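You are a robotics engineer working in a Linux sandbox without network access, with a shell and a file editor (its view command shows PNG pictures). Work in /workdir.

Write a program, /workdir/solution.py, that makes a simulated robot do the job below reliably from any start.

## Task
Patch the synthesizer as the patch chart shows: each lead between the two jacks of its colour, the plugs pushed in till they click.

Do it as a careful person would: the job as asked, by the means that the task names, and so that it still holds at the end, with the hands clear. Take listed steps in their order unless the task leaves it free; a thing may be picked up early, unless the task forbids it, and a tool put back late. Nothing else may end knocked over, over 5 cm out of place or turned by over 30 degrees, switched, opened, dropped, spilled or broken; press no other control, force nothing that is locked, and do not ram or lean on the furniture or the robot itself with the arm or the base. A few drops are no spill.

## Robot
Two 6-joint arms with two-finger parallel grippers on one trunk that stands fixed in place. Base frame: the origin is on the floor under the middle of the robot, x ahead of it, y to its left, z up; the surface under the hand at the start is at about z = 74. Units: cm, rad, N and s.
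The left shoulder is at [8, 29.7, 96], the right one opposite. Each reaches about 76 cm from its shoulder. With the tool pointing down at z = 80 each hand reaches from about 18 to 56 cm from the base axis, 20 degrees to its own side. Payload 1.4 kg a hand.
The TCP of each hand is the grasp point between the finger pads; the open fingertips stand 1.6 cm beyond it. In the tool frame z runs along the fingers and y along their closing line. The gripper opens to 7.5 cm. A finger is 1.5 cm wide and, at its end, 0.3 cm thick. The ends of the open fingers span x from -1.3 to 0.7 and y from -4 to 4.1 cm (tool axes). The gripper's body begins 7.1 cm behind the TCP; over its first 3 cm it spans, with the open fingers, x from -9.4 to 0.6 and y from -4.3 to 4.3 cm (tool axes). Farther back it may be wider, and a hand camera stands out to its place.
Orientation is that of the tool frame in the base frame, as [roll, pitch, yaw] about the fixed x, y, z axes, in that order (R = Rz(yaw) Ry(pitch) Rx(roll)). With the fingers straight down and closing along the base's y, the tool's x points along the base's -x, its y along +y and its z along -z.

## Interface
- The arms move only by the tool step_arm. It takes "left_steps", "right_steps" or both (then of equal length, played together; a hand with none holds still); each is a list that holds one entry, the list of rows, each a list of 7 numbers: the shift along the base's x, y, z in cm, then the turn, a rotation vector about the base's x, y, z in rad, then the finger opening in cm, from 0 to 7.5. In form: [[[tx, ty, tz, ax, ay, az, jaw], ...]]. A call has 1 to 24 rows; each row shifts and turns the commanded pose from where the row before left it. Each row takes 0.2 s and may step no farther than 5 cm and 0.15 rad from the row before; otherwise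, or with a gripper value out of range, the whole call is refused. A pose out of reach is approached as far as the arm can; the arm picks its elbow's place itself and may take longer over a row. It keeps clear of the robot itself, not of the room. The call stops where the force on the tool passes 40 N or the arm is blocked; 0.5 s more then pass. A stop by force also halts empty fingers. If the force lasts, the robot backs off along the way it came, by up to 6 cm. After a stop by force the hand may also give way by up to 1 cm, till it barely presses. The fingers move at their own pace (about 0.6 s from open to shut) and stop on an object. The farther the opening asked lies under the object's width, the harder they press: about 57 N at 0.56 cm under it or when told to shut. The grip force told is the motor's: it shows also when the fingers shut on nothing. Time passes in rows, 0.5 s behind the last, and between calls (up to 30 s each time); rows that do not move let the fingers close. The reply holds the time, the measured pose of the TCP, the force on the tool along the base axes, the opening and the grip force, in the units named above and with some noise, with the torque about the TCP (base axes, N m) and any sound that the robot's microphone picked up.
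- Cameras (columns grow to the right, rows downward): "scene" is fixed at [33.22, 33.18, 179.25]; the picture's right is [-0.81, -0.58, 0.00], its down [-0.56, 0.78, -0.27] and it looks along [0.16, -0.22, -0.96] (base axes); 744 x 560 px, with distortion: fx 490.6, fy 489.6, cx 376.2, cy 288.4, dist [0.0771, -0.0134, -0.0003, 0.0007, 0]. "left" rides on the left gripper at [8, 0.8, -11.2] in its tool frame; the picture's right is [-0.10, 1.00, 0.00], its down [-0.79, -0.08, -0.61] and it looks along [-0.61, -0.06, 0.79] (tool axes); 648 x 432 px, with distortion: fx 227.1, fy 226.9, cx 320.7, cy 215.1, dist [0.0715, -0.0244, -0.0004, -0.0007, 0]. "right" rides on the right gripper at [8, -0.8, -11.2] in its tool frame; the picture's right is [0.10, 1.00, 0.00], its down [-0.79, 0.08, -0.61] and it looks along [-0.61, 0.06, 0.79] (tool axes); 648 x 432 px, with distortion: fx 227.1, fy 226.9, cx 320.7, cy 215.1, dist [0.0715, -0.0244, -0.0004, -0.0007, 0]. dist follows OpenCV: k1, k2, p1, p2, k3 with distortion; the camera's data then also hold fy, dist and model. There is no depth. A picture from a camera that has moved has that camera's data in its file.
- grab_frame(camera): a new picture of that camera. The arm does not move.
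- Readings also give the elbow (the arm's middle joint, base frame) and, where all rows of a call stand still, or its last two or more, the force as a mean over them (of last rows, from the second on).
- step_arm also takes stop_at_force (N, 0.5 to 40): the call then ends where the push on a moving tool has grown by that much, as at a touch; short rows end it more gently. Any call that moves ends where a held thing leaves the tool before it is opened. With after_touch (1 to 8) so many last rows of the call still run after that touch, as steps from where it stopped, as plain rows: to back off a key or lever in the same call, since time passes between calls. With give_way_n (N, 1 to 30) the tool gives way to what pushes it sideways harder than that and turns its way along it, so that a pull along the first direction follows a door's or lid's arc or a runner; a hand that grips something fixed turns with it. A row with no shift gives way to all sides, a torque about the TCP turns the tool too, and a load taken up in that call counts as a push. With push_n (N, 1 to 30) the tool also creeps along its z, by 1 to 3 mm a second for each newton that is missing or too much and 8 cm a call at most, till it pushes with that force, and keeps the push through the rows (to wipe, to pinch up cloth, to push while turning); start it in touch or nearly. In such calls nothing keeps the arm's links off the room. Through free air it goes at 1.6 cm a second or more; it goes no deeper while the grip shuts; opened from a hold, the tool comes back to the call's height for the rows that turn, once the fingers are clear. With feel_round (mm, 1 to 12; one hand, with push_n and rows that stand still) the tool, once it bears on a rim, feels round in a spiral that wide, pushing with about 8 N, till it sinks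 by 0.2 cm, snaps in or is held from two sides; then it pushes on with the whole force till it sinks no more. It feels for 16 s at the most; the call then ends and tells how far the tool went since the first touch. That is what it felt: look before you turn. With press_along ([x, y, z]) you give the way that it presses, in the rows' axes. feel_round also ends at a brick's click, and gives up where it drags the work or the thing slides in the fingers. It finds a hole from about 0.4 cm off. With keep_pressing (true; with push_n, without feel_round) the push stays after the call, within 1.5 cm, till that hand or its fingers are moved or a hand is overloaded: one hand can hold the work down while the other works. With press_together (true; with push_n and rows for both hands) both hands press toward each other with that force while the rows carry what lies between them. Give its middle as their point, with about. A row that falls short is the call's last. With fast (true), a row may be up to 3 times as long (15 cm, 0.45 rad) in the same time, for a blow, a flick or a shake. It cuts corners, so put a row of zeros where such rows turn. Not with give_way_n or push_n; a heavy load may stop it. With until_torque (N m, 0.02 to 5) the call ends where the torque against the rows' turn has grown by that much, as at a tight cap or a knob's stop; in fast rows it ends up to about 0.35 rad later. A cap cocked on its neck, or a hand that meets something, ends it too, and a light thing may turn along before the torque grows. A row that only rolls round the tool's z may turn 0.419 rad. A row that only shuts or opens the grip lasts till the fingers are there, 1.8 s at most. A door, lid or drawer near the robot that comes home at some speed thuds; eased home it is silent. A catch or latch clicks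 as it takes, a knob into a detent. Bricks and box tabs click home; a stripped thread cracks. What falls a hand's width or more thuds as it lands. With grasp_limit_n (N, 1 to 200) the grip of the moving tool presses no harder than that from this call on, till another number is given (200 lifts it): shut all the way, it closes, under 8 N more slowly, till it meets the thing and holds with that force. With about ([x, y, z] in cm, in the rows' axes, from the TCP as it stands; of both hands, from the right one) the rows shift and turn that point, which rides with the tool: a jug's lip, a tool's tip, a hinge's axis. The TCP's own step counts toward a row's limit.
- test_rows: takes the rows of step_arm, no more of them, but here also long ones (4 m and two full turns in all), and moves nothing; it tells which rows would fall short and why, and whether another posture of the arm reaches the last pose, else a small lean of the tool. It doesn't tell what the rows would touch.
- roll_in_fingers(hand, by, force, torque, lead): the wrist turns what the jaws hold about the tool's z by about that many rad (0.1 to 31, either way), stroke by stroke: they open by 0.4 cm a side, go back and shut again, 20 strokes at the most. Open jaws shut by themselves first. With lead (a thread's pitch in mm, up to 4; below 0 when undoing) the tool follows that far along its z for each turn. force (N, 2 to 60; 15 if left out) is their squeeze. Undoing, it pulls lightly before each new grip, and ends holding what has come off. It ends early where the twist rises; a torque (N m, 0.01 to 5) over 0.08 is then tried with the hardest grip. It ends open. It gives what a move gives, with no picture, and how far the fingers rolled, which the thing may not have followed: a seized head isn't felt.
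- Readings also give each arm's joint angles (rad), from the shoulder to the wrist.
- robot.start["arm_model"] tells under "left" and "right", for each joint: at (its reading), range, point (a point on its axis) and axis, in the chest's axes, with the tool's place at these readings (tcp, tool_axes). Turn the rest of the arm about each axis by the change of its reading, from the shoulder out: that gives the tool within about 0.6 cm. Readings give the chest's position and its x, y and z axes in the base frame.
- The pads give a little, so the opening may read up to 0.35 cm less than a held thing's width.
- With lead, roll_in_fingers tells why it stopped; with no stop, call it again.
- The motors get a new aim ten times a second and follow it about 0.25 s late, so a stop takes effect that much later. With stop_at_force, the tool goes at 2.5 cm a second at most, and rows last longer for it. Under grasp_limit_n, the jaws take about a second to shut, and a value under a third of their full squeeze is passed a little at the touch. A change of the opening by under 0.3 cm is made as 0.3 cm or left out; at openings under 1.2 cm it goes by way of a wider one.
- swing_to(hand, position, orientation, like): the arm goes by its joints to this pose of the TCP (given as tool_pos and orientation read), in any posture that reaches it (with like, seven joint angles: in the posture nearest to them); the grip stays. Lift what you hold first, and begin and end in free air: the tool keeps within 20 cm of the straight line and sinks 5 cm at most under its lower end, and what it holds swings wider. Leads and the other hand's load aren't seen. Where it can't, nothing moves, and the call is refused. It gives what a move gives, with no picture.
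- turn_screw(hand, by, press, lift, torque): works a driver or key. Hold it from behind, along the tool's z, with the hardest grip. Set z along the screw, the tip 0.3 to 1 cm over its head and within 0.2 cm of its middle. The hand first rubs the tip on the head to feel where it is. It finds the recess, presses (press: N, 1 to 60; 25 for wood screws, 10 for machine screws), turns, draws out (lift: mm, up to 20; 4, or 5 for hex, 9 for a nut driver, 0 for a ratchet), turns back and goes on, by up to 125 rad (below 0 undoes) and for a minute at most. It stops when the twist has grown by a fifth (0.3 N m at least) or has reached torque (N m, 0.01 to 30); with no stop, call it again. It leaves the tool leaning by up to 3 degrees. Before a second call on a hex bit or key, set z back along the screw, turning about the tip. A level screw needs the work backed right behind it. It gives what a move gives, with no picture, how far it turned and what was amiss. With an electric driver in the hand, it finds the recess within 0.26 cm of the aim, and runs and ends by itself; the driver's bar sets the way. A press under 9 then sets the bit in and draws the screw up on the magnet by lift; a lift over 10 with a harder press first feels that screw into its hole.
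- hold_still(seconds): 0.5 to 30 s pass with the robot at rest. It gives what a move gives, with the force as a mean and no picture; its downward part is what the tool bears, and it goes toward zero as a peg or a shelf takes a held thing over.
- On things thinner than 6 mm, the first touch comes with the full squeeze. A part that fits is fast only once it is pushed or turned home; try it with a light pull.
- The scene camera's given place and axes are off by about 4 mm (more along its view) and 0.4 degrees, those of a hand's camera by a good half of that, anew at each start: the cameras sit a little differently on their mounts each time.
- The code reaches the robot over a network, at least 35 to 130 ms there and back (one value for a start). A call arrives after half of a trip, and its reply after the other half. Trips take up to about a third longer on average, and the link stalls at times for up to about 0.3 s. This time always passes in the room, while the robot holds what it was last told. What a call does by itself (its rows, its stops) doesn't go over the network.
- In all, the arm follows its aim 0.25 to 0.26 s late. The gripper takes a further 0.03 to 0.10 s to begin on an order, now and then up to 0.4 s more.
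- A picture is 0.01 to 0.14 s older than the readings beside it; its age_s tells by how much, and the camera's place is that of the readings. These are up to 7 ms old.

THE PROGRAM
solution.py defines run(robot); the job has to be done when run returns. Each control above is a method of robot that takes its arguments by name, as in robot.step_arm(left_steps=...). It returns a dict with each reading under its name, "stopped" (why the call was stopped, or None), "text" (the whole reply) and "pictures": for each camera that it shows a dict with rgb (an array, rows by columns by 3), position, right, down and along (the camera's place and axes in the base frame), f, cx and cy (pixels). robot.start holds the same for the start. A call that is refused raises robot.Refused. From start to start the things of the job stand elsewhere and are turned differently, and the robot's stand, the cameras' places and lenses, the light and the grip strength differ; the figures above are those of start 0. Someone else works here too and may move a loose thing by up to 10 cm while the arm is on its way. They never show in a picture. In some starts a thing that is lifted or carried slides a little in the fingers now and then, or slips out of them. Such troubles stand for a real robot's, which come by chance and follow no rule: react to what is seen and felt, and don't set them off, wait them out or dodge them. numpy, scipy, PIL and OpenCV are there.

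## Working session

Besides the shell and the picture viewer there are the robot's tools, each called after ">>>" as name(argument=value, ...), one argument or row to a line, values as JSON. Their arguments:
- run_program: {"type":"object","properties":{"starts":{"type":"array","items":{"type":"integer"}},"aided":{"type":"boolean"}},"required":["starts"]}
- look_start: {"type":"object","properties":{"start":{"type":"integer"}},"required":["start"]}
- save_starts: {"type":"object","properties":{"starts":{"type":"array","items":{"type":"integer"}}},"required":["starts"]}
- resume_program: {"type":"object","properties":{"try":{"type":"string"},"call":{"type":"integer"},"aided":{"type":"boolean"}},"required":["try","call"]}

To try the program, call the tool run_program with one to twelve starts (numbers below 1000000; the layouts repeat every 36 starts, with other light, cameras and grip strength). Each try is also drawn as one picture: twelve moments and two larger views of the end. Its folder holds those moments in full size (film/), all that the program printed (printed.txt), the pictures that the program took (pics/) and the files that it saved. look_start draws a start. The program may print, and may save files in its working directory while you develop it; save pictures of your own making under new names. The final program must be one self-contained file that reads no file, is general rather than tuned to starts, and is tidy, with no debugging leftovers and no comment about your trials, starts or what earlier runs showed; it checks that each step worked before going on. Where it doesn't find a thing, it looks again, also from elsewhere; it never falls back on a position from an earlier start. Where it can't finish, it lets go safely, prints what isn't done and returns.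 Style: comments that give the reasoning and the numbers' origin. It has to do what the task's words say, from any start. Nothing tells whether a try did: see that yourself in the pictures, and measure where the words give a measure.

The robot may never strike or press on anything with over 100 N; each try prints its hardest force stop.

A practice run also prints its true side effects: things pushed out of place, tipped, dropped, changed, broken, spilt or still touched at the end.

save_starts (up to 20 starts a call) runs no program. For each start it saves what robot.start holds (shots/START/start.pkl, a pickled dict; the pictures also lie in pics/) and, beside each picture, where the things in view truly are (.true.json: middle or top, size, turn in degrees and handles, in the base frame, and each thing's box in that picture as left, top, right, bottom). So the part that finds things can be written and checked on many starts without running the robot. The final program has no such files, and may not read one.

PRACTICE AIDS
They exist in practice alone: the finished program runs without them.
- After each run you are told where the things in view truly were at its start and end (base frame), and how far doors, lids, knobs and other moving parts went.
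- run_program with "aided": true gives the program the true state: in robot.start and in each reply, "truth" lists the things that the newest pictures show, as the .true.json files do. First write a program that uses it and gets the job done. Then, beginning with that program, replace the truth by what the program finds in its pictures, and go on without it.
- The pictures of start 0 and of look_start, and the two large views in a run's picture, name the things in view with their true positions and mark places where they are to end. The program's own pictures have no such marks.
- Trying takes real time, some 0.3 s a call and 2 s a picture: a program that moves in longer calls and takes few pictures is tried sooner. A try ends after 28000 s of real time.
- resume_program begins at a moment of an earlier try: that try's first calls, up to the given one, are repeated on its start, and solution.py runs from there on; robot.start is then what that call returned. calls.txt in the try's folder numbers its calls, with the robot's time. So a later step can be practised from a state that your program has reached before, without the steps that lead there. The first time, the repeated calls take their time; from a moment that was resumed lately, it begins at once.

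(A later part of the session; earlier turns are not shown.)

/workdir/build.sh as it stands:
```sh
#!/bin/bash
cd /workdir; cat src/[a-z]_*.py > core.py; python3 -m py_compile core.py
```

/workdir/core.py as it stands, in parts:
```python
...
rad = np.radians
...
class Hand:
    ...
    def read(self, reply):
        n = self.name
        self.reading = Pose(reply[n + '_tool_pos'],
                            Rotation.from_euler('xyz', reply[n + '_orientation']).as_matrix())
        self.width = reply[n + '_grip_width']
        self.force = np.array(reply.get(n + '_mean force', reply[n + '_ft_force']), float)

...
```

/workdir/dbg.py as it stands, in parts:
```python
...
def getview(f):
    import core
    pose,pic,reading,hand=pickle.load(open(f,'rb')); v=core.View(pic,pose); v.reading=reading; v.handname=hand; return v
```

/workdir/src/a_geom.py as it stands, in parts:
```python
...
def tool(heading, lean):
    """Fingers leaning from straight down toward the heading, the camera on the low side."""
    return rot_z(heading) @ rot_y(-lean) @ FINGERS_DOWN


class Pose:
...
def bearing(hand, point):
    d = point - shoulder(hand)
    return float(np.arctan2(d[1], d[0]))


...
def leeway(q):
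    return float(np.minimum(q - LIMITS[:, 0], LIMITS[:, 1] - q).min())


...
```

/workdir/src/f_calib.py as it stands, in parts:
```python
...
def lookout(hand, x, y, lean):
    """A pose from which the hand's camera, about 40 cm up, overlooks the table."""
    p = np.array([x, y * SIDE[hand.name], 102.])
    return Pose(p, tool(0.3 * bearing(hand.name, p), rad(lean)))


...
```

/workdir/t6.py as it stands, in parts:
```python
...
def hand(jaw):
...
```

>>> run_program(
  starts=[0,1,2,3,4,5,6,7,8,9,10,11],
)

```text
start 0: the program ran to its end; ended at 65 s after 41 calls; force stops 0; side effects: none; picture: runs/018_start0/film.png
truly, at the start (base frame, cm): red patch lead middle [48.6, -35.2, 74.3]; red plug middle [45.8, -26.0, 74.7], turned -27.0 degrees; red plug middle [49.9, -25.7, 74.7], turned -56.0 degrees; yellow patch lead middle [42.4, 32.2, 74.3]; yellow plug middle [38.0, 23.0, 74.7], turned -39.0 degrees; yellow plug middle [42.0, 22.0, 74.7], turned -95.0 degrees; green patch lead middle [67.8, -30.3, 74.3]; green plug middle [63.2, -21.3, 74.7], turned -14.0 degrees; green plug middle [67.3, -20.2, 74.7], turned -57.0 degrees; blue patch lead middle [27.7, 27.2, 74.3]; blue plug middle [26.3, 17.2, 74.7], turned -74.0 degrees; blue plug middle [30.5, 17.5, 74.7], turned -17.0 degrees; pink patch lead middle [39.9, -32.1, 74.3]; pink plug middle [37.7, -22.1, 74.7], turned -26.0 degrees; pink plug middle [41.9, -22.1, 74.7], turned -30.0 degrees; purple patch lead middle [48.9, 34.4, 74.3]
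truly, at the end (base frame, cm): red patch lead middle [48.6, -35.2, 74.3]; red plug middle [45.8, -26.0, 74.7], turned -27.0 degrees; red plug middle [49.9, -25.7, 74.7], turned -56.0 degrees; yellow patch lead middle [42.4, 32.2, 74.3]; yellow plug middle [38.0, 23.0, 74.7], turned -39.0 degrees; yellow plug middle [42.0, 22.0, 74.7], turned -95.0 degrees; green patch lead middle [67.8, -30.3, 74.3]; green plug middle [63.2, -21.3, 74.7], turned -14.0 degrees; green plug middle [67.3, -20.2, 74.7], turned -57.0 degrees; blue patch lead middle [27.7, 27.2, 74.3]; blue plug middle [26.3, 17.2, 74.7], turned -74.0 degrees; blue plug middle [30.5, 17.5, 74.7], turned -17.0 degrees; pink patch lead middle [39.9, -32.1, 74.3]; purple patch lead middle [48.9, 34.4, 74.3]; purple plug middle [47.3, 24.3, 74.7], turned -22.0 degrees; purple plug middle [51.5, 24.5, 74.7], turned -78.0 degrees
65.3

start 1: the program crashed; ended at 57 s after 32 calls; force stops 0; side effects: none; picture: runs/018_start1/film.png
truly, at the start (base frame, cm): red patch lead middle [43.4, -50.8, 74.4]; red plug middle [42.9, -41.2, 74.7], turned -57.0 degrees; red plug middle [47.1, -41.1, 74.7], turned -19.0 degrees; yellow patch lead middle [34.8, 15.8, 74.3]; yellow plug middle [32.2, 5.9, 74.7], turned 2.0 degrees; yellow plug middle [36.5, 5.9, 74.7], turned -171.0 degrees; green patch lead middle [55.6, -51.0, 74.3]; green plug middle [52.6, -41.3, 74.7], turned -24.0 degrees; green plug middle [56.8, -40.9, 74.7], turned -67.0 degrees; blue patch lead middle [31.5, 3.6, 74.3]; blue plug middle [25.4, -4.5, 74.7], turned -82.0 degrees; blue plug middle [29.1, -6.3, 74.7], turned -46.0 degrees; pink patch lead middle [36.9, -50.6, 74.3]; pink plug middle [33.3, -41.1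, 74.7], turned -17.0 degrees; pink plug middle [37.4, -40.5, 74.7], turned -18.0 degrees; purple patch lead middle [46.5, 16.5, 74.3]
truly, at the end (base frame, cm): red patch lead middle [43.4, -50.8, 74.4]; red plug middle [42.9, -41.2, 74.7], turned -57.0 degrees; red plug middle [47.1, -41.1, 74.7], turned -19.0 degrees; yellow patch lead middle [34.8, 15.8, 74.3]; yellow plug middle [32.2, 5.9, 74.7], turned 2.0 degrees; yellow plug middle [36.5, 5.9, 74.7], turned -171.0 degrees; green patch lead middle [55.6, -51.0, 74.3]; green plug middle [52.6, -41.3, 74.7], turned -24.0 degrees; green plug middle [56.8, -40.9, 74.7], turned -67.0 degrees; blue patch lead middle [31.5, 3.6, 74.3]; blue plug middle [25.4, -4.5, 74.7], turned -82.0 degrees; blue plug middle [29.1, -6.3, 74.7], turned -46.0 degrees; pink patch lead middle [36.9, -50.6, 74.3]; pink plug middle [33.3, -41.1, 74.7], turned -17.0 degrees; pink plug middle [37.4, -40.5, 74.7], turned -18.0 degrees; purple patch lead middle [46.5, 16.5, 74.3]
Traceback (most recent call last):
  File "solution.py", line 10, in run
    rig.move({h:lookout(h,x,y,l) for h in (L,R)},straight=False)
    ~~~~~~~~^^^^^^^^^^^^^^^^^^^^^^^^^^^^^^^^^^^^^^^^^^^^^^^^^^^^
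  File "/workdir/core.py", line 433, in move
    ways = {hand: self.way(hand, hand.aim, goal, straight) for hand, goal in goals.items()}
                  ~~~~~~~~^^^^^^^^^^^^^^^^^^^^^^^^^^^^^^^^
  File "/workdir/core.py", line 450, in way
    raise Trouble(f'the {hand.name} hand cannot reach {np.round(goal.p)}')
core.Trouble: the left hand cannot reach [ 32.  24. 102.]

start 2: the program ran to its end; ended at 66 s after 40 calls; force stops 0; side effects: none; picture: runs/018_start2/film.png
truly, at the start (base frame, cm): red patch lead middle [47.5, -32.6, 74.3]; red plug middle [45.0, -22.8, 74.7], turned -121.0 degrees; red plug middle [49.2, -22.6, 74.7], turned -22.0 degrees; yellow patch lead middle [38.9, 29.7, 74.3]; yellow plug middle [37.0, 19.7, 74.7], turned -23.0 degrees; yellow plug middle [41.2, 19.8, 74.7], turned -79.0 degrees; green patch lead middle [55.4, -31.0, 74.3]; green plug middle [53.0, -21.1, 74.7], turned -28.0 degrees; green plug middle [57.2, -20.9, 74.7], turned -71.0 degrees; blue patch lead middle [28.4, 32.6, 74.3]; blue plug middle [26.3, 22.7, 74.7], turned -78.0 degrees; blue plug middle [30.5, 22.7, 74.7], turned -21.0 degrees; pink patch lead middle [37.2, -32.0, 74.3]; pink plug middle [36.7, -21.9, 74.7], turned -38.0 degrees; pink plug middle [40.9, -22.6, 74.7], turned -33.0 degrees; purple patch lead middle [48.6, 31.5, 74.3]
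truly, at the end (base frame, cm): red patch lead middle [47.5, -32.6, 74.3]; red plug middle [45.0, -22.8, 74.7], turned -121.0 degrees; red plug middle [49.2, -22.6, 74.7], turned -22.0 degrees; yellow patch lead middle [38.9, 29.7, 74.3]; yellow plug middle [37.0, 19.7, 74.7], turned -23.0 degrees; yellow plug middle [41.2, 19.8, 74.7], turned -79.0 degrees; green patch lead middle [55.4, -31.0, 74.3]; green plug middle [53.0, -21.1, 74.7], turned -28.0 degrees; green plug middle [57.2, -20.9, 74.7], turned -71.0 degrees; blue patch lead middle [28.4, 32.6, 74.3]; blue plug middle [26.3, 22.7, 74.7], turned -78.0 degrees; blue plug middle [30.5, 22.7, 74.7], turned -21.0 degrees; pink patch lead middle [37.2, -32.0, 74.3]; pink plug middle [36.7, -21.9, 74.7], turned -38.0 degrees; pink plug middle [40.9, -22.6, 74.7], turned -33.0 degrees; purple patch lead middle [48.6, 31.5, 74.3]
65.7

start 3: the program ran to its end; ended at 65 s after 41 calls; force stops 0; side effects: none; picture: runs/018_start3/film.png
truly, at the start (base frame, cm): red patch lead middle [50.2, -32.3, 74.4]; red plug middle [47.8, -22.2, 74.7], turned -175.0 degrees; red plug middle [51.6, -22.5, 74.7], turned 177.0 degrees; yellow patch lead middle [40.2, 33.7, 74.3]; yellow plug middle [38.9, 23.6, 74.7], turned -21.0 degrees; yellow plug middle [43.0, 23.9, 74.7], turned -76.0 degrees; green patch lead middle [55.4, -32.4, 74.6]; green plug middle [56.3, -22.5, 74.7], turned 164.0 degrees; green plug middle [60.3, -23.2, 74.7], turned 164.0 degrees; blue patch lead middle [33.4, 27.5, 74.3]; blue plug middle [31.0, 17.6, 74.7], turned -80.0 degrees; blue plug middle [35.2, 17.5, 74.7], turned -23.0 degrees; pink patch lead middle [40.9, -32.3, 74.3]; pink plug middle [38.4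, -22.5, 74.7], turned -28.0 degrees; pink plug middle [42.6, -22.3, 74.7], turned -23.0 degrees; purple patch lead middle [50.4, 35.0, 74.3]
truly, at the end (base frame, cm): red patch lead middle [50.2, -32.3, 74.4]; red plug middle [47.8, -22.2, 74.7], turned -175.0 degrees; red plug middle [51.6, -22.5, 74.7], turned 177.0 degrees; yellow patch lead middle [40.2, 33.7, 74.3]; yellow plug middle [38.9, 23.6, 74.7], turned -21.0 degrees; yellow plug middle [43.0, 23.9, 74.7], turned -76.0 degrees; green patch lead middle [55.4, -32.4, 74.6]; green plug middle [56.3, -22.5, 74.7], turned 164.0 degrees; green plug middle [60.3, -23.2, 74.7], turned 164.0 degrees; blue patch lead middle [33.4, 27.5, 74.3]; blue plug middle [31.0, 17.6, 74.7], turned -80.0 degrees; blue plug middle [35.2, 17.5, 74.7], turned -23.0 degrees; pink patch lead middle [40.9, -32.3, 74.3]; pink plug middle [38.4, -22.5, 74.7], turned -28.0 degrees; pink plug middle [42.6, -22.3, 74.7], turned -23.0 degrees; purple patch lead middle [50.4, 35.0, 74.3]
65.3

start 4: the program crashed; ended at 54 s after 32 calls; force stops 0; side effects: none; picture: runs/018_start4/film.png
truly, at the start (base frame, cm): red patch lead middle [48.6, -41.9, 75.1]; red plug middle [48.2, -32.0, 74.7], turned 10.0 degrees; red plug middle [51.9, -33.1, 74.7], turned -24.0 degrees; yellow patch lead middle [41.2, 27.4, 74.3]; yellow plug middle [38.3, 17.6, 74.7], turned -30.0 degrees; yellow plug middle [42.5, 17.2, 74.7], turned -85.0 degrees; green patch lead middle [66.1, -29.5, 74.3]; green plug middle [62.3, -20.0, 74.7], turned -19.0 degrees; green plug middle [66.4, -19.3, 74.7], turned -62.0 degrees; blue patch lead middle [30.0, 24.1, 74.3]; blue plug middle [29.1, 14.0, 74.7], turned -72.0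 degrees; blue plug middle [33.3, 14.5, 74.7], turned -15.0 degrees; pink patch lead middle [40.8, -38.2, 74.3]; pink plug middle [37.6, -28.5, 74.7], turned -114.0 degrees; pink plug middle [41.9, -28.2, 74.7], turned -16.0 degrees; purple patch lead middle [50.5, 27.2, 74.3]
truly, at the end (base frame, cm): red patch lead middle [48.6, -41.9, 75.1]; red plug middle [48.2, -32.0, 74.7], turned 10.0 degrees; red plug middle [51.9, -33.1, 74.7], turned -24.0 degrees; yellow patch lead middle [41.2, 27.4, 74.3]; yellow plug middle [38.3, 17.6, 74.7], turned -30.0 degrees; yellow plug middle [42.5, 17.2, 74.7], turned -85.0 degrees; green patch lead middle [66.1, -29.5, 74.3]; green plug middle [62.3, -20.0, 74.7], turned -19.0 degrees; green plug middle [66.4, -19.3, 74.7], turned -62.0 degrees; blue patch lead middle [30.0, 24.1, 74.3]; blue plug middle [29.1, 14.0, 74.7], turned -72.0 degrees; blue plug middle [33.3, 14.5, 74.7], turned -15.0 degrees; pink patch lead middle [40.8, -38.2, 74.3]; pink plug middle [37.6, -28.5, 74.7], turned -114.0 degrees; pink plug middle [41.9, -28.2, 74.7], turned -16.0 degrees; purple patch lead middle [50.5, 27.2, 74.3]
Traceback (most recent call last):
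  File "solution.py", line 10, in run
    rig.move({h:lookout(h,x,y,l) for h in (L,R)},straight=False)
    ~~~~~~~~^^^^^^^^^^^^^^^^^^^^^^^^^^^^^^^^^^^^^^^^^^^^^^^^^^^^
  File "/workdir/core.py", line 433, in move
    ways = {hand: self.way(hand, hand.aim, goal, straight) for hand, goal in goals.items()}
                  ~~~~~~~~^^^^^^^^^^^^^^^^^^^^^^^^^^^^^^^^
  File "/workdir/core.py", line 450, in way
    raise Trouble(f'the {hand.name} hand cannot reach {np.round(goal.p)}')
core.Trouble: the right hand cannot reach [ 32. -24. 102.]

start 5: the program ran to its end; ended at 61 s after 41 calls; force stops 0; side effects: none; picture: runs/018_start5/film.png
truly, at the start (base frame, cm): red patch lead middle [54.0, -30.5, 74.3]; red plug middle [51.3, -21.6, 74.7], turned -15.0 degrees; red plug middle [55.5, -21.0, 74.7], turned -13.0 degrees; yellow patch lead middle [40.4, 23.9, 74.3]; yellow plug middle [34.3, 15.7, 74.7], turned -64.0 degrees; yellow plug middle [38.2, 13.9, 74.7], turned -160.0 degrees; green patch lead middle [65.5, -26.3, 74.3]; green plug middle [66.9, -16.3, 74.7], turned -49.0 degrees; green plug middle [70.9, -17.7, 74.7], turned -92.0 degrees; blue patch lead middle [32.6, 40.8, 74.3]; blue plug middle [34.8, 30.9, 74.7], turned -36.0 degrees; blue plug middle [38.6, 32.6, 74.7], turned 2.0 degrees; pink patch lead middle [44.1, -31.0, 74.3]; pink plug middle [42.9, -21.0, 74.7], turned -46.0 degrees; pink plug middle [46.9, -22.0, 74.7], turned -161.0 degrees; purple patch lead middle [47.2, 38.3, 74.3]
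truly, at the end (base frame, cm): red patch lead middle [54.0, -30.5, 74.3]; red plug middle [51.3, -21.6, 74.7], turned -15.0 degrees; red plug middle [55.5, -21.0, 74.7], turned -13.0 degrees; yellow patch lead middle [40.4, 23.9, 74.3]; yellow plug middle [34.3, 15.7, 74.7], turned -64.0 degrees; yellow plug middle [38.2, 13.9, 74.7], turned -160.0 degrees; green patch lead middle [65.5, -26.3, 74.3]; green plug middle [66.9, -16.3, 74.7], turned -49.0 degrees; green plug middle [70.9, -17.7, 74.7], turned -92.0 degrees; blue patch lead middle [32.6, 40.8, 74.3]; blue plug middle [34.8, 30.9, 74.7], turned -36.0 degrees; blue plug middle [38.6, 32.6, 74.7], turned 2.0 degrees; pink patch lead middle [44.1, -31.0, 74.3]; pink plug middle [42.9, -21.0, 74.7], turned -46.0 degrees; pink plug middle [46.9, -22.0, 74.7], turned -161.0 degrees; orange patch lead middle [69.7, 25.8, 74.3]
61.4

start 6: the program crashed; ended at 54 s after 31 calls; force stops 0; side effects: none; picture: runs/018_start6/film.png
truly, at the start (base frame, cm): red patch lead middle [49.0, -34.6, 74.3]; red plug middle [46.6, -25.2, 74.7], turned -16.0 degrees; red plug middle [50.8, -24.8, 74.7], turned -14.0 degrees; yellow patch lead middle [39.7, 35.4, 74.3]; yellow plug middle [38.5, 25.3, 74.7], turned -23.0 degrees; yellow plug middle [42.7, 25.7, 74.7], turned -67.0 degrees; green patch lead middle [56.2, -33.1, 74.3]; green plug middle [55.5, -23.0, 74.7], turned -35.0 degrees; green plug middle [59.7, -23.5, 74.7], turned -79.0 degrees; blue patch lead middle [31.2, 34.5, 74.3]; blue plug middle [29.5, 24.5, 74.7], turned -77.0 degrees; blue plug middle [33.7, 24.6, 74.7], turned -20.0 degrees; pink patch lead middle [39.1, -36.1, 74.3]; pink plug middle [36.5, -26.6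, 74.7], turned -22.0 degrees; pink plug middle [40.6, -26.7, 74.7], turned -140.0 degrees; purple patch lead middle [49.2, 32.0, 74.3]
truly, at the end (base frame, cm): red patch lead middle [49.0, -34.6, 74.3]; red plug middle [46.6, -25.2, 74.7], turned -16.0 degrees; red plug middle [50.8, -24.8, 74.7], turned -14.0 degrees; yellow patch lead middle [39.7, 35.4, 74.3]; yellow plug middle [38.5, 25.3, 74.7], turned -23.0 degrees; yellow plug middle [42.7, 25.7, 74.7], turned -67.0 degrees; green patch lead middle [56.2, -33.1, 74.3]; green plug middle [55.5, -23.0, 74.7], turned -35.0 degrees; green plug middle [59.7, -23.5, 74.7], turned -79.0 degrees; blue patch lead middle [31.2, 34.5, 74.3]; blue plug middle [29.5, 24.5, 74.7], turned -77.0 degrees; blue plug middle [33.7, 24.6, 74.7], turned -20.0 degrees; pink patch lead middle [39.1, -36.1, 74.3]; pink plug middle [36.5, -26.6, 74.7], turned -22.0 degrees; pink plug middle [40.6, -26.7, 74.7], turned -140.0 degrees; purple patch lead middle [49.2, 32.0, 74.3]
Traceback (most recent call last):
  File "solution.py", line 10, in run
    rig.move({h:lookout(h,x,y,l) for h in (L,R)},straight=False)
    ~~~~~~~~^^^^^^^^^^^^^^^^^^^^^^^^^^^^^^^^^^^^^^^^^^^^^^^^^^^^
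  File "/workdir/core.py", line 433, in move
    ways = {hand: self.way(hand, hand.aim, goal, straight) for hand, goal in goals.items()}
                  ~~~~~~~~^^^^^^^^^^^^^^^^^^^^^^^^^^^^^^^^
  File "/workdir/core.py", line 450, in way
    raise Trouble(f'the {hand.name} hand cannot reach {np.round(goal.p)}')
core.Trouble: the left hand cannot reach [ 32.  24. 102.]

start 7: the program ran to its end; ended at 66 s after 40 calls; force stops 0; side effects: none; picture: runs/018_start7/film.png
truly, at the start (base frame, cm): red patch lead middle [44.2, -35.7, 74.3]; red plug middle [41.5, -27.0, 74.7], turned -13.0 degrees; red plug middle [45.7, -26.3, 74.7], turned -9.0 degrees; yellow patch lead middle [31.7, 29.6, 74.3]; yellow plug middle [32.0, 19.4, 74.7], turned -10.0 degrees; yellow plug middle [36.1, 20.4, 74.7], turned -76.0 degrees; green patch lead middle [58.8, -24.1, 74.3]; green plug middle [57.9, -14.0, 74.7], turned -36.0 degrees; green plug middle [62.1, -14.5, 74.7], turned -79.0 degrees; blue patch lead middle [36.4, 40.7, 74.3]; blue plug middle [34.7, 30.8, 74.7], turned -159.0 degrees; blue plug middle [38.8, 30.9, 74.7], turned -4.0 degrees; pink patch lead middle [33.9, -34.1, 74.3]; pink plug middle [32.7, -24.0, 74.7], turned -35.0 degrees; pink plug middle [36.9, -24.4, 74.7], turned -30.0 degrees; purple patch lead middle [46.9, 28.6, 74.3]
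truly, at the end (base frame, cm): red patch lead middle [44.2, -35.7, 74.3]; red plug middle [41.5, -27.0, 74.7], turned -13.0 degrees; red plug middle [45.7, -26.3, 74.7], turned -9.0 degrees; yellow patch lead middle [31.7, 29.6, 74.3]; yellow plug middle [32.0, 19.4, 74.7], turned -10.0 degrees; yellow plug middle [36.1, 20.4, 74.7], turned -76.0 degrees; green patch lead middle [58.8, -24.1, 74.3]; green plug middle [57.9, -14.0, 74.7], turned -36.0 degrees; green plug middle [62.1, -14.5, 74.7], turned -79.0 degrees; blue patch lead middle [36.4, 40.7, 74.3]; blue plug middle [34.7, 30.8, 74.7], turned -159.0 degrees; blue plug middle [38.8, 30.9, 74.7], turned -4.0 degrees; pink patch lead middle [33.9, -34.1, 74.3]; pink plug middle [32.7, -24.0, 74.7], turned -35.0 degrees; pink plug middle [36.9, -24.4, 74.7], turned -30.0 degrees; purple patch lead middle [46.9, 28.6, 74.3]
65.8

start 8: the program crashed; ended at 56 s after 32 calls; force stops 0; side effects: none; picture: runs/018_start8/film.png
truly, at the start (base frame, cm): red patch lead middle [47.8, -37.8, 74.3]; red plug middle [47.1, -27.6, 74.7], turned -129.0 degrees; red plug middle [51.2, -28.2, 74.7], turned -33.0 degrees; yellow patch lead middle [38.7, 29.1, 74.3]; yellow plug middle [38.3, 19.0, 74.7], turned -15.0 degrees; yellow plug middle [42.4, 19.7, 74.7], turned -71.0 degrees; green patch lead middle [60.7, -37.4, 74.3]; green plug middle [59.1, -27.3, 74.7], turned -32.0 degrees; green plug middle [63.3, -27.5, 74.7], turned -75.0 degrees; blue patch lead middle [30.0, 29.6, 74.3]; blue plug middle [26.7, 20.0, 74.7], turned -85.0 degrees; blue plug middle [30.9, 19.5, 74.7], turned -28.0 degrees; pink patch lead middle [41.7, -38.4, 74.3]; pink plug middle [37.8, -29.0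, 74.7], turned -17.0 degrees; pink plug middle [42.0, -28.2, 74.7], turned -20.0 degrees; purple patch lead middle [48.1, 30.3, 74.3]
truly, at the end (base frame, cm): red patch lead middle [47.8, -37.8, 74.3]; red plug middle [47.1, -27.6, 74.7], turned -129.0 degrees; red plug middle [51.2, -28.2, 74.7], turned -33.0 degrees; yellow patch lead middle [38.7, 29.1, 74.3]; yellow plug middle [38.3, 19.0, 74.7], turned -15.0 degrees; yellow plug middle [42.4, 19.7, 74.7], turned -71.0 degrees; green patch lead middle [60.7, -37.4, 74.3]; green plug middle [59.1, -27.3, 74.7], turned -32.0 degrees; green plug middle [63.3, -27.5, 74.7], turned -75.0 degrees; blue patch lead middle [30.0, 29.6, 74.3]; blue plug middle [26.7, 20.0, 74.7], turned -85.0 degrees; blue plug middle [30.9, 19.5, 74.7], turned -28.0 degrees; pink patch lead middle [41.7, -38.4, 74.3]; pink plug middle [37.8, -29.0, 74.7], turned -17.0 degrees; pink plug middle [42.0, -28.2, 74.7], turned -20.0 degrees; purple patch lead middle [48.1, 30.3, 74.3]
Traceback (most recent call last):
  File "solution.py", line 10, in run
    rig.move({h:lookout(h,x,y,l) for h in (L,R)},straight=False)
    ~~~~~~~~^^^^^^^^^^^^^^^^^^^^^^^^^^^^^^^^^^^^^^^^^^^^^^^^^^^^
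  File "/workdir/core.py", line 433, in move
    ways = {hand: self.way(hand, hand.aim, goal, straight) for hand, goal in goals.items()}
                  ~~~~~~~~^^^^^^^^^^^^^^^^^^^^^^^^^^^^^^^^
  File "/workdir/core.py", line 450, in way
    raise Trouble(f'the {hand.name} hand cannot reach {np.round(goal.p)}')
core.Trouble: the right hand cannot reach [ 32. -24. 102.]

start 9: the program ran to its end; ended at 65 s after 40 calls; force stops 0; side effects: none; picture: runs/018_start9/film.png
truly, at the start (base frame, cm): red patch lead middle [43.8, -29.4, 74.3]; red plug middle [41.1, -19.8, 74.7], turned -14.0 degrees; red plug middle [45.3, -19.4, 74.7], turned -12.0 degrees; yellow patch lead middle [33.0, 39.3, 74.7]; yellow plug middle [31.2, 29.6, 74.8], turned 0.0 degrees; yellow plug middle [35.1, 29.7, 74.7], turned 16.0 degrees; green patch lead middle [50.9, -25.8, 74.3]; green plug middle [48.6, -15.8, 74.7], turned -27.0 degrees; green plug middle [52.8, -15.8, 74.7], turned -72.0 degrees; blue patch lead middle [22.1, 31.8, 74.3]; blue plug middle [22.7, 21.7, 74.7], turned -63.0 degrees; blue plug middle [26.7, 22.8, 74.7], turned -7.0 degrees; pink patch lead middle [36.2, -27.4, 74.3]; pink plug middle [32.3, -18.0, 74.7], turned -25.0 degrees; pink plug middle [36.4, -17.2, 74.7], turned -15.0 degrees; purple patch lead middle [44.3, 36.5, 74.3]
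truly, at the end (base frame, cm): red patch lead middle [43.8, -29.4, 74.3]; red plug middle [41.1, -19.8, 74.7], turned -14.0 degrees; red plug middle [45.3, -19.4, 74.7], turned -12.0 degrees; yellow patch lead middle [33.0, 39.3, 74.7]; yellow plug middle [31.2, 29.6, 74.8], turned 0.0 degrees; yellow plug middle [35.1, 29.7, 74.7], turned 16.0 degrees; green patch lead middle [50.9, -25.8, 74.3]; green plug middle [48.6, -15.8, 74.7], turned -27.0 degrees; green plug middle [52.8, -15.8, 74.7], turned -72.0 degrees; blue patch lead middle [22.1, 31.8, 74.3]; blue plug middle [22.7, 21.7, 74.7], turned -63.0 degrees; blue plug middle [26.7, 22.8, 74.7], turned -7.0 degrees; pink patch lead middle [36.2, -27.4, 74.3]; pink plug middle [32.3, -18.0, 74.7], turned -25.0 degrees; pink plug middle [36.4, -17.2, 74.7], turned -15.0 degrees; purple patch lead middle [44.3, 36.5, 74.3]
64.4

start 10: the program crashed; ended at 57 s after 32 calls; force stops 0; side effects: none; picture: runs/018_start10/film.png
truly, at the start (base frame, cm): red patch lead middle [43.4, -45.1, 74.3]; red plug middle [40.7, -35.6, 74.7], turned -36.0 degrees; red plug middle [44.9, -35.6, 74.7], turned -85.0 degrees; yellow patch lead middle [34.2, 23.5, 74.3]; yellow plug middle [31.7, 13.6, 74.7], turned -27.0 degrees; yellow plug middle [35.9, 13.4, 74.7], turned -83.0 degrees; green patch lead middle [52.3, -47.4, 74.3]; green plug middle [50.2, -37.4, 74.7], turned -30.0 degrees; green plug middle [54.4, -37.4, 74.7], turned -72.0 degrees; blue patch lead middle [25.9, 21.2, 74.3]; blue plug middle [24.0, 11.2, 74.7], turned -77.0 degrees; blue plug middle [28.2, 11.3, 74.7], turned -20.0 degrees; pink patch lead middle [24.4, -32.4, 74.3]; pink plug middle [24.6, -22.2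, 74.7], turned -61.0 degrees; pink plug middle [28.7, -23.2, 74.7], turned -47.0 degrees; purple patch lead middle [42.3, 19.6, 74.3]
truly, at the end (base frame, cm): red patch lead middle [43.4, -45.1, 74.3]; red plug middle [40.7, -35.6, 74.7], turned -36.0 degrees; red plug middle [44.9, -35.6, 74.7], turned -85.0 degrees; yellow patch lead middle [34.2, 23.5, 74.3]; yellow plug middle [31.7, 13.6, 74.7], turned -27.0 degrees; yellow plug middle [35.9, 13.4, 74.7], turned -83.0 degrees; green patch lead middle [52.3, -47.4, 74.3]; green plug middle [50.2, -37.4, 74.7], turned -30.0 degrees; green plug middle [54.4, -37.4, 74.7], turned -72.0 degrees; blue patch lead middle [25.9, 21.2, 74.3]; blue plug middle [24.0, 11.2, 74.7], turned -77.0 degrees; blue plug middle [28.2, 11.3, 74.7], turned -20.0 degrees; pink patch lead middle [24.4, -32.4, 74.3]; pink plug middle [24.6, -22.2, 74.7], turned -61.0 degrees; pink plug middle [28.7, -23.2, 74.7], turned -47.0 degrees; purple patch lead middle [42.3, 19.6, 74.3]
Traceback (most recent call last):
  File "solution.py", line 10, in run
    rig.move({h:lookout(h,x,y,l) for h in (L,R)},straight=False)
    ~~~~~~~~^^^^^^^^^^^^^^^^^^^^^^^^^^^^^^^^^^^^^^^^^^^^^^^^^^^^
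  File "/workdir/core.py", line 433, in move
    ways = {hand: self.way(hand, hand.aim, goal, straight) for hand, goal in goals.items()}
                  ~~~~~~~~^^^^^^^^^^^^^^^^^^^^^^^^^^^^^^^^
  File "/workdir/core.py", line 450, in way
    raise Trouble(f'the {hand.name} hand cannot reach {np.round(goal.p)}')
core.Trouble: the right hand cannot reach [ 32. -24. 102.]

start 11: the program ran to its end; ended at 66 s after 41 calls; force stops 0; side effects: none; picture: runs/018_start11/film.png
truly, at the start (base frame, cm): red patch lead middle [46.4, -26.3, 74.3]; red plug middle [45.1, -16.2, 74.7], turned -128.0 degrees; red plug middle [49.3, -16.6, 74.7], turned -28.0 degrees; yellow patch lead middle [40.3, 36.5, 74.3]; yellow plug middle [38.1, 26.4, 74.7], turned -88.0 degrees; yellow plug middle [42.4, 26.7, 74.7], turned -20.0 degrees; green patch lead middle [54.7, -26.3, 74.3]; green plug middle [53.6, -16.2, 74.7], turned -35.0 degrees; green plug middle [57.8, -16.6, 74.7], turned -78.0 degrees; blue patch lead middle [32.3, 29.1, 74.3]; blue plug middle [28.5, 19.7, 74.7], turned -89.0 degrees; blue plug middle [32.6, 19.0, 74.7], turned -32.0 degrees; pink patch lead middle [35.4, -15.6, 74.3]; pink plug middle [28.6, -8.0, 74.7], turned 2.0 degrees; pink plug middle [32.2, -5.9, 74.7], turned 6.0 degrees; purple patch lead middle [47.4, 40.1, 74.3]
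truly, at the end (base frame, cm): red patch lead middle [46.4, -26.3, 74.3]; red plug middle [45.1, -16.2, 74.7], turned -128.0 degrees; red plug middle [49.3, -16.6, 74.7], turned -28.0 degrees; yellow patch lead middle [40.3, 36.5, 74.3]; green patch lead middle [54.7, -26.3, 74.3]; green plug middle [53.6, -16.2, 74.7], turned -35.0 degrees; green plug middle [57.8, -16.6, 74.7], turned -78.0 degrees; blue patch lead middle [32.3, 29.1, 74.3]; blue plug middle [28.5, 19.7, 74.7], turned -89.0 degrees; blue plug middle [32.6, 19.0, 74.7], turned -32.0 degrees; pink patch lead middle [35.4, -15.6, 74.3]; pink plug middle [28.6, -8.0, 74.7], turned 2.0 degrees; pink plug middle [32.2, -5.9, 74.7], turned 6.0 degrees; purple patch lead middle [47.4, 40.1, 74.3]; purple plug middle [50.3, 30.4, 74.7], turned -143.0 degrees; orange patch lead middle [57.4, 36.1, 74.3]
65.8
```

```bash
cd /workdir; grep -H -E 'misfits|panel' runs/018_*/log.txt | cut -c10-150; python3 - <<'E'
s=open('src/f_calib.py').read()
s=s.replace('''    return Pose(p, tool(0.3 * bearing(hand.name, p), rad(lean)))
''','''    poses = [Pose(p, tool(0.3 * bearing(hand.name, p), rad(lean + more))) for more in range(0, 30, 3)]
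    return next((pose for pose in poses if hand.leeway(pose) > 0.1), poses[-1])
''')
open('src/f_calib.py','w').write(s)
E
./build.sh; cat > show.py <<'E'
# show.py out scale cols a.view ...
import sys,cv2,numpy as np
from dbg import *
out,sc,cols=sys.argv[1],float(sys.argv[2]),int(sys.argv[3]); ims=[]
for f in sys.argv[4:]:
    im=cv2.resize(getview(f).rgb[...,::-1],None,fx=sc,fy=sc,interpolation=cv2.INTER_AREA); cv2.putText(im,f.split('/')[-1][:-5],(4,14),0,0.5,(0,255,255),1); ims.append(im)
def tile(ims,cols,out):
    H=max(i.shape[0] for i in ims); W=max(i.shape[1] for i in ims)
    ims=[cv2.copyMakeBorder(i,0,H-i.shape[0],0,W-i.shape[1],0) for i in ims]
    while len(ims)%cols: ims.append(np.zeros_like(ims[0]))
    cv2.imwrite(out,np.vstack([np.hstack(ims[k:k+cols]) for k in range(0,len(ims),cols)]),[1,90])
tile(ims,cols,out)
E
cat >> dbg.py <<'E'
def tile(ims,cols,out):
    import cv2
    H=max(i.shape[0] for i in ims); W=max(i.shape[1] for i in ims)
    ims=[cv2.copyMakeBorder(np.ascontiguousarray(i),0,H-i.shape[0],0,W-i.shape[1],0) for i in ims]
    while len(ims)%cols: ims.append(np.zeros_like(ims[0]))
    cv2.imwrite(out,np.vstack([np.hstack(ims[k:k+cols]) for k in range(0,len(ims),cols)])[...,::-1],[1,90])
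E
python3 show.py v/a.jpg 0.9 3 data/3_{left0,left1,right0,right1,chart}.view data/{10_scene,7_scene,9_scene,7_chart}.view
```

```text
start0/log.txt:panel 0.7639816403388977
start0/log.txt:misfits [0.1 0.8 0.4 1.2 0.9 0.6 0.6 0.7 0.2 0.8 0.5 0.4 0.5] [18, 18, 18, 17, 15, 16, 14, 18, 18, 16, 14, 17, 14]
start1/log.txt:panel 0.8528115153312683
start1/log.txt:misfits [0.1 0.3 1.  0.8 1.2 0.9 1.2 0.5 0.5 0.5 1.2 1.5 0.6] [18, 16, 18, 18, 14, 16, 15, 17, 17, 18, 15, 18, 15]
start10/log.txt:panel 0.6531104445457458
start10/log.txt:misfits [0.2 2.  1.5 0.8 2.4 2.3 2.1 0.3 0.8 0.8 1.8 2.6 1.2] [15, 15, 15, 14, 11, 12, 12, 18, 17, 15, 16, 14, 14]
start11/log.txt:panel 0.8103969097137451
start11/log.txt:misfits [0.1 0.5 0.5 0.4 1.  0.6 0.7 1.2 0.8 0.9 1.  0.6 0.6] [18, 17, 18, 18, 15, 18, 14, 18, 18, 18, 14, 18, 14]
start2/log.txt:panel 0.8149675726890564
start2/log.txt:misfits [0.1 0.6 0.7 1.2 1.  0.6 0.9 0.3 1.  0.5 1.3 0.6 0.3] [18, 17, 18, 18, 14, 17, 15, 17, 18, 18, 15, 18, 14]
start3/log.txt:panel 0.8388169407844543
start3/log.txt:misfits [0.1 1.  0.3 0.9 0.6 0.9 0.5 0.2 0.3 1.  0.4 0.5 0.7] [18, 18, 18, 18, 14, 17, 14, 17, 18, 14, 15, 14, 15]
start4/log.txt:panel 0.7940697073936462
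start4/log.txt:misfits [0.1 0.6 0.6 1.6 0.6 0.4 0.5 0.2 0.8 0.3 0.9 0.4 0.7] [18, 18, 18, 18, 14, 18, 14, 17, 18, 18, 15, 18, 15]
start5/log.txt:panel 0.8562788367271423
start5/log.txt:misfits [0.1 0.5 0.3 1.4 1.5 1.2 0.4 0.8 0.5 1.4 0.8 0.5 0.6] [18, 18, 18, 15, 15, 16, 15, 17, 18, 16, 15, 14, 14]
start6/log.txt:panel 0.7689929604530334
start6/log.txt:misfits [0.1 0.5 0.6 0.7 0.3 0.5 0.4 0.4 0.7 1.  0.3 0.3 0.2] [18, 17, 18, 18, 15, 17, 14, 17, 18, 18, 15, 18, 14]
start7/log.txt:panel 0.8572661876678467
start7/log.txt:misfits [0.2 0.8 0.4 0.5 0.8 1.2 0.5 0.7 0.7 1.5 0.7 0.8 0.7] [18, 17, 18, 18, 14, 15, 13, 18, 18, 18, 14, 16, 14]
start8/log.txt:panel 0.8032394051551819
start8/log.txt:misfits [0.2 0.4 1.  1.7 1.2 0.5 0.4 0.3 0.7 0.6 0.8 0.6 0.8] [18, 18, 18, 18, 12, 18, 15, 18, 17, 18, 16, 18, 15]
start9/log.txt:panel 0.8349646925926208
start9/log.txt:misfits [0.2 0.1 0.5 0.5 0.4 0.6 1.2 0.3 0.7 0.8 0.4 1.  0.6] [18, 17, 18, 18, 15, 17, 14, 18, 18, 16, 13, 18, 14]
```

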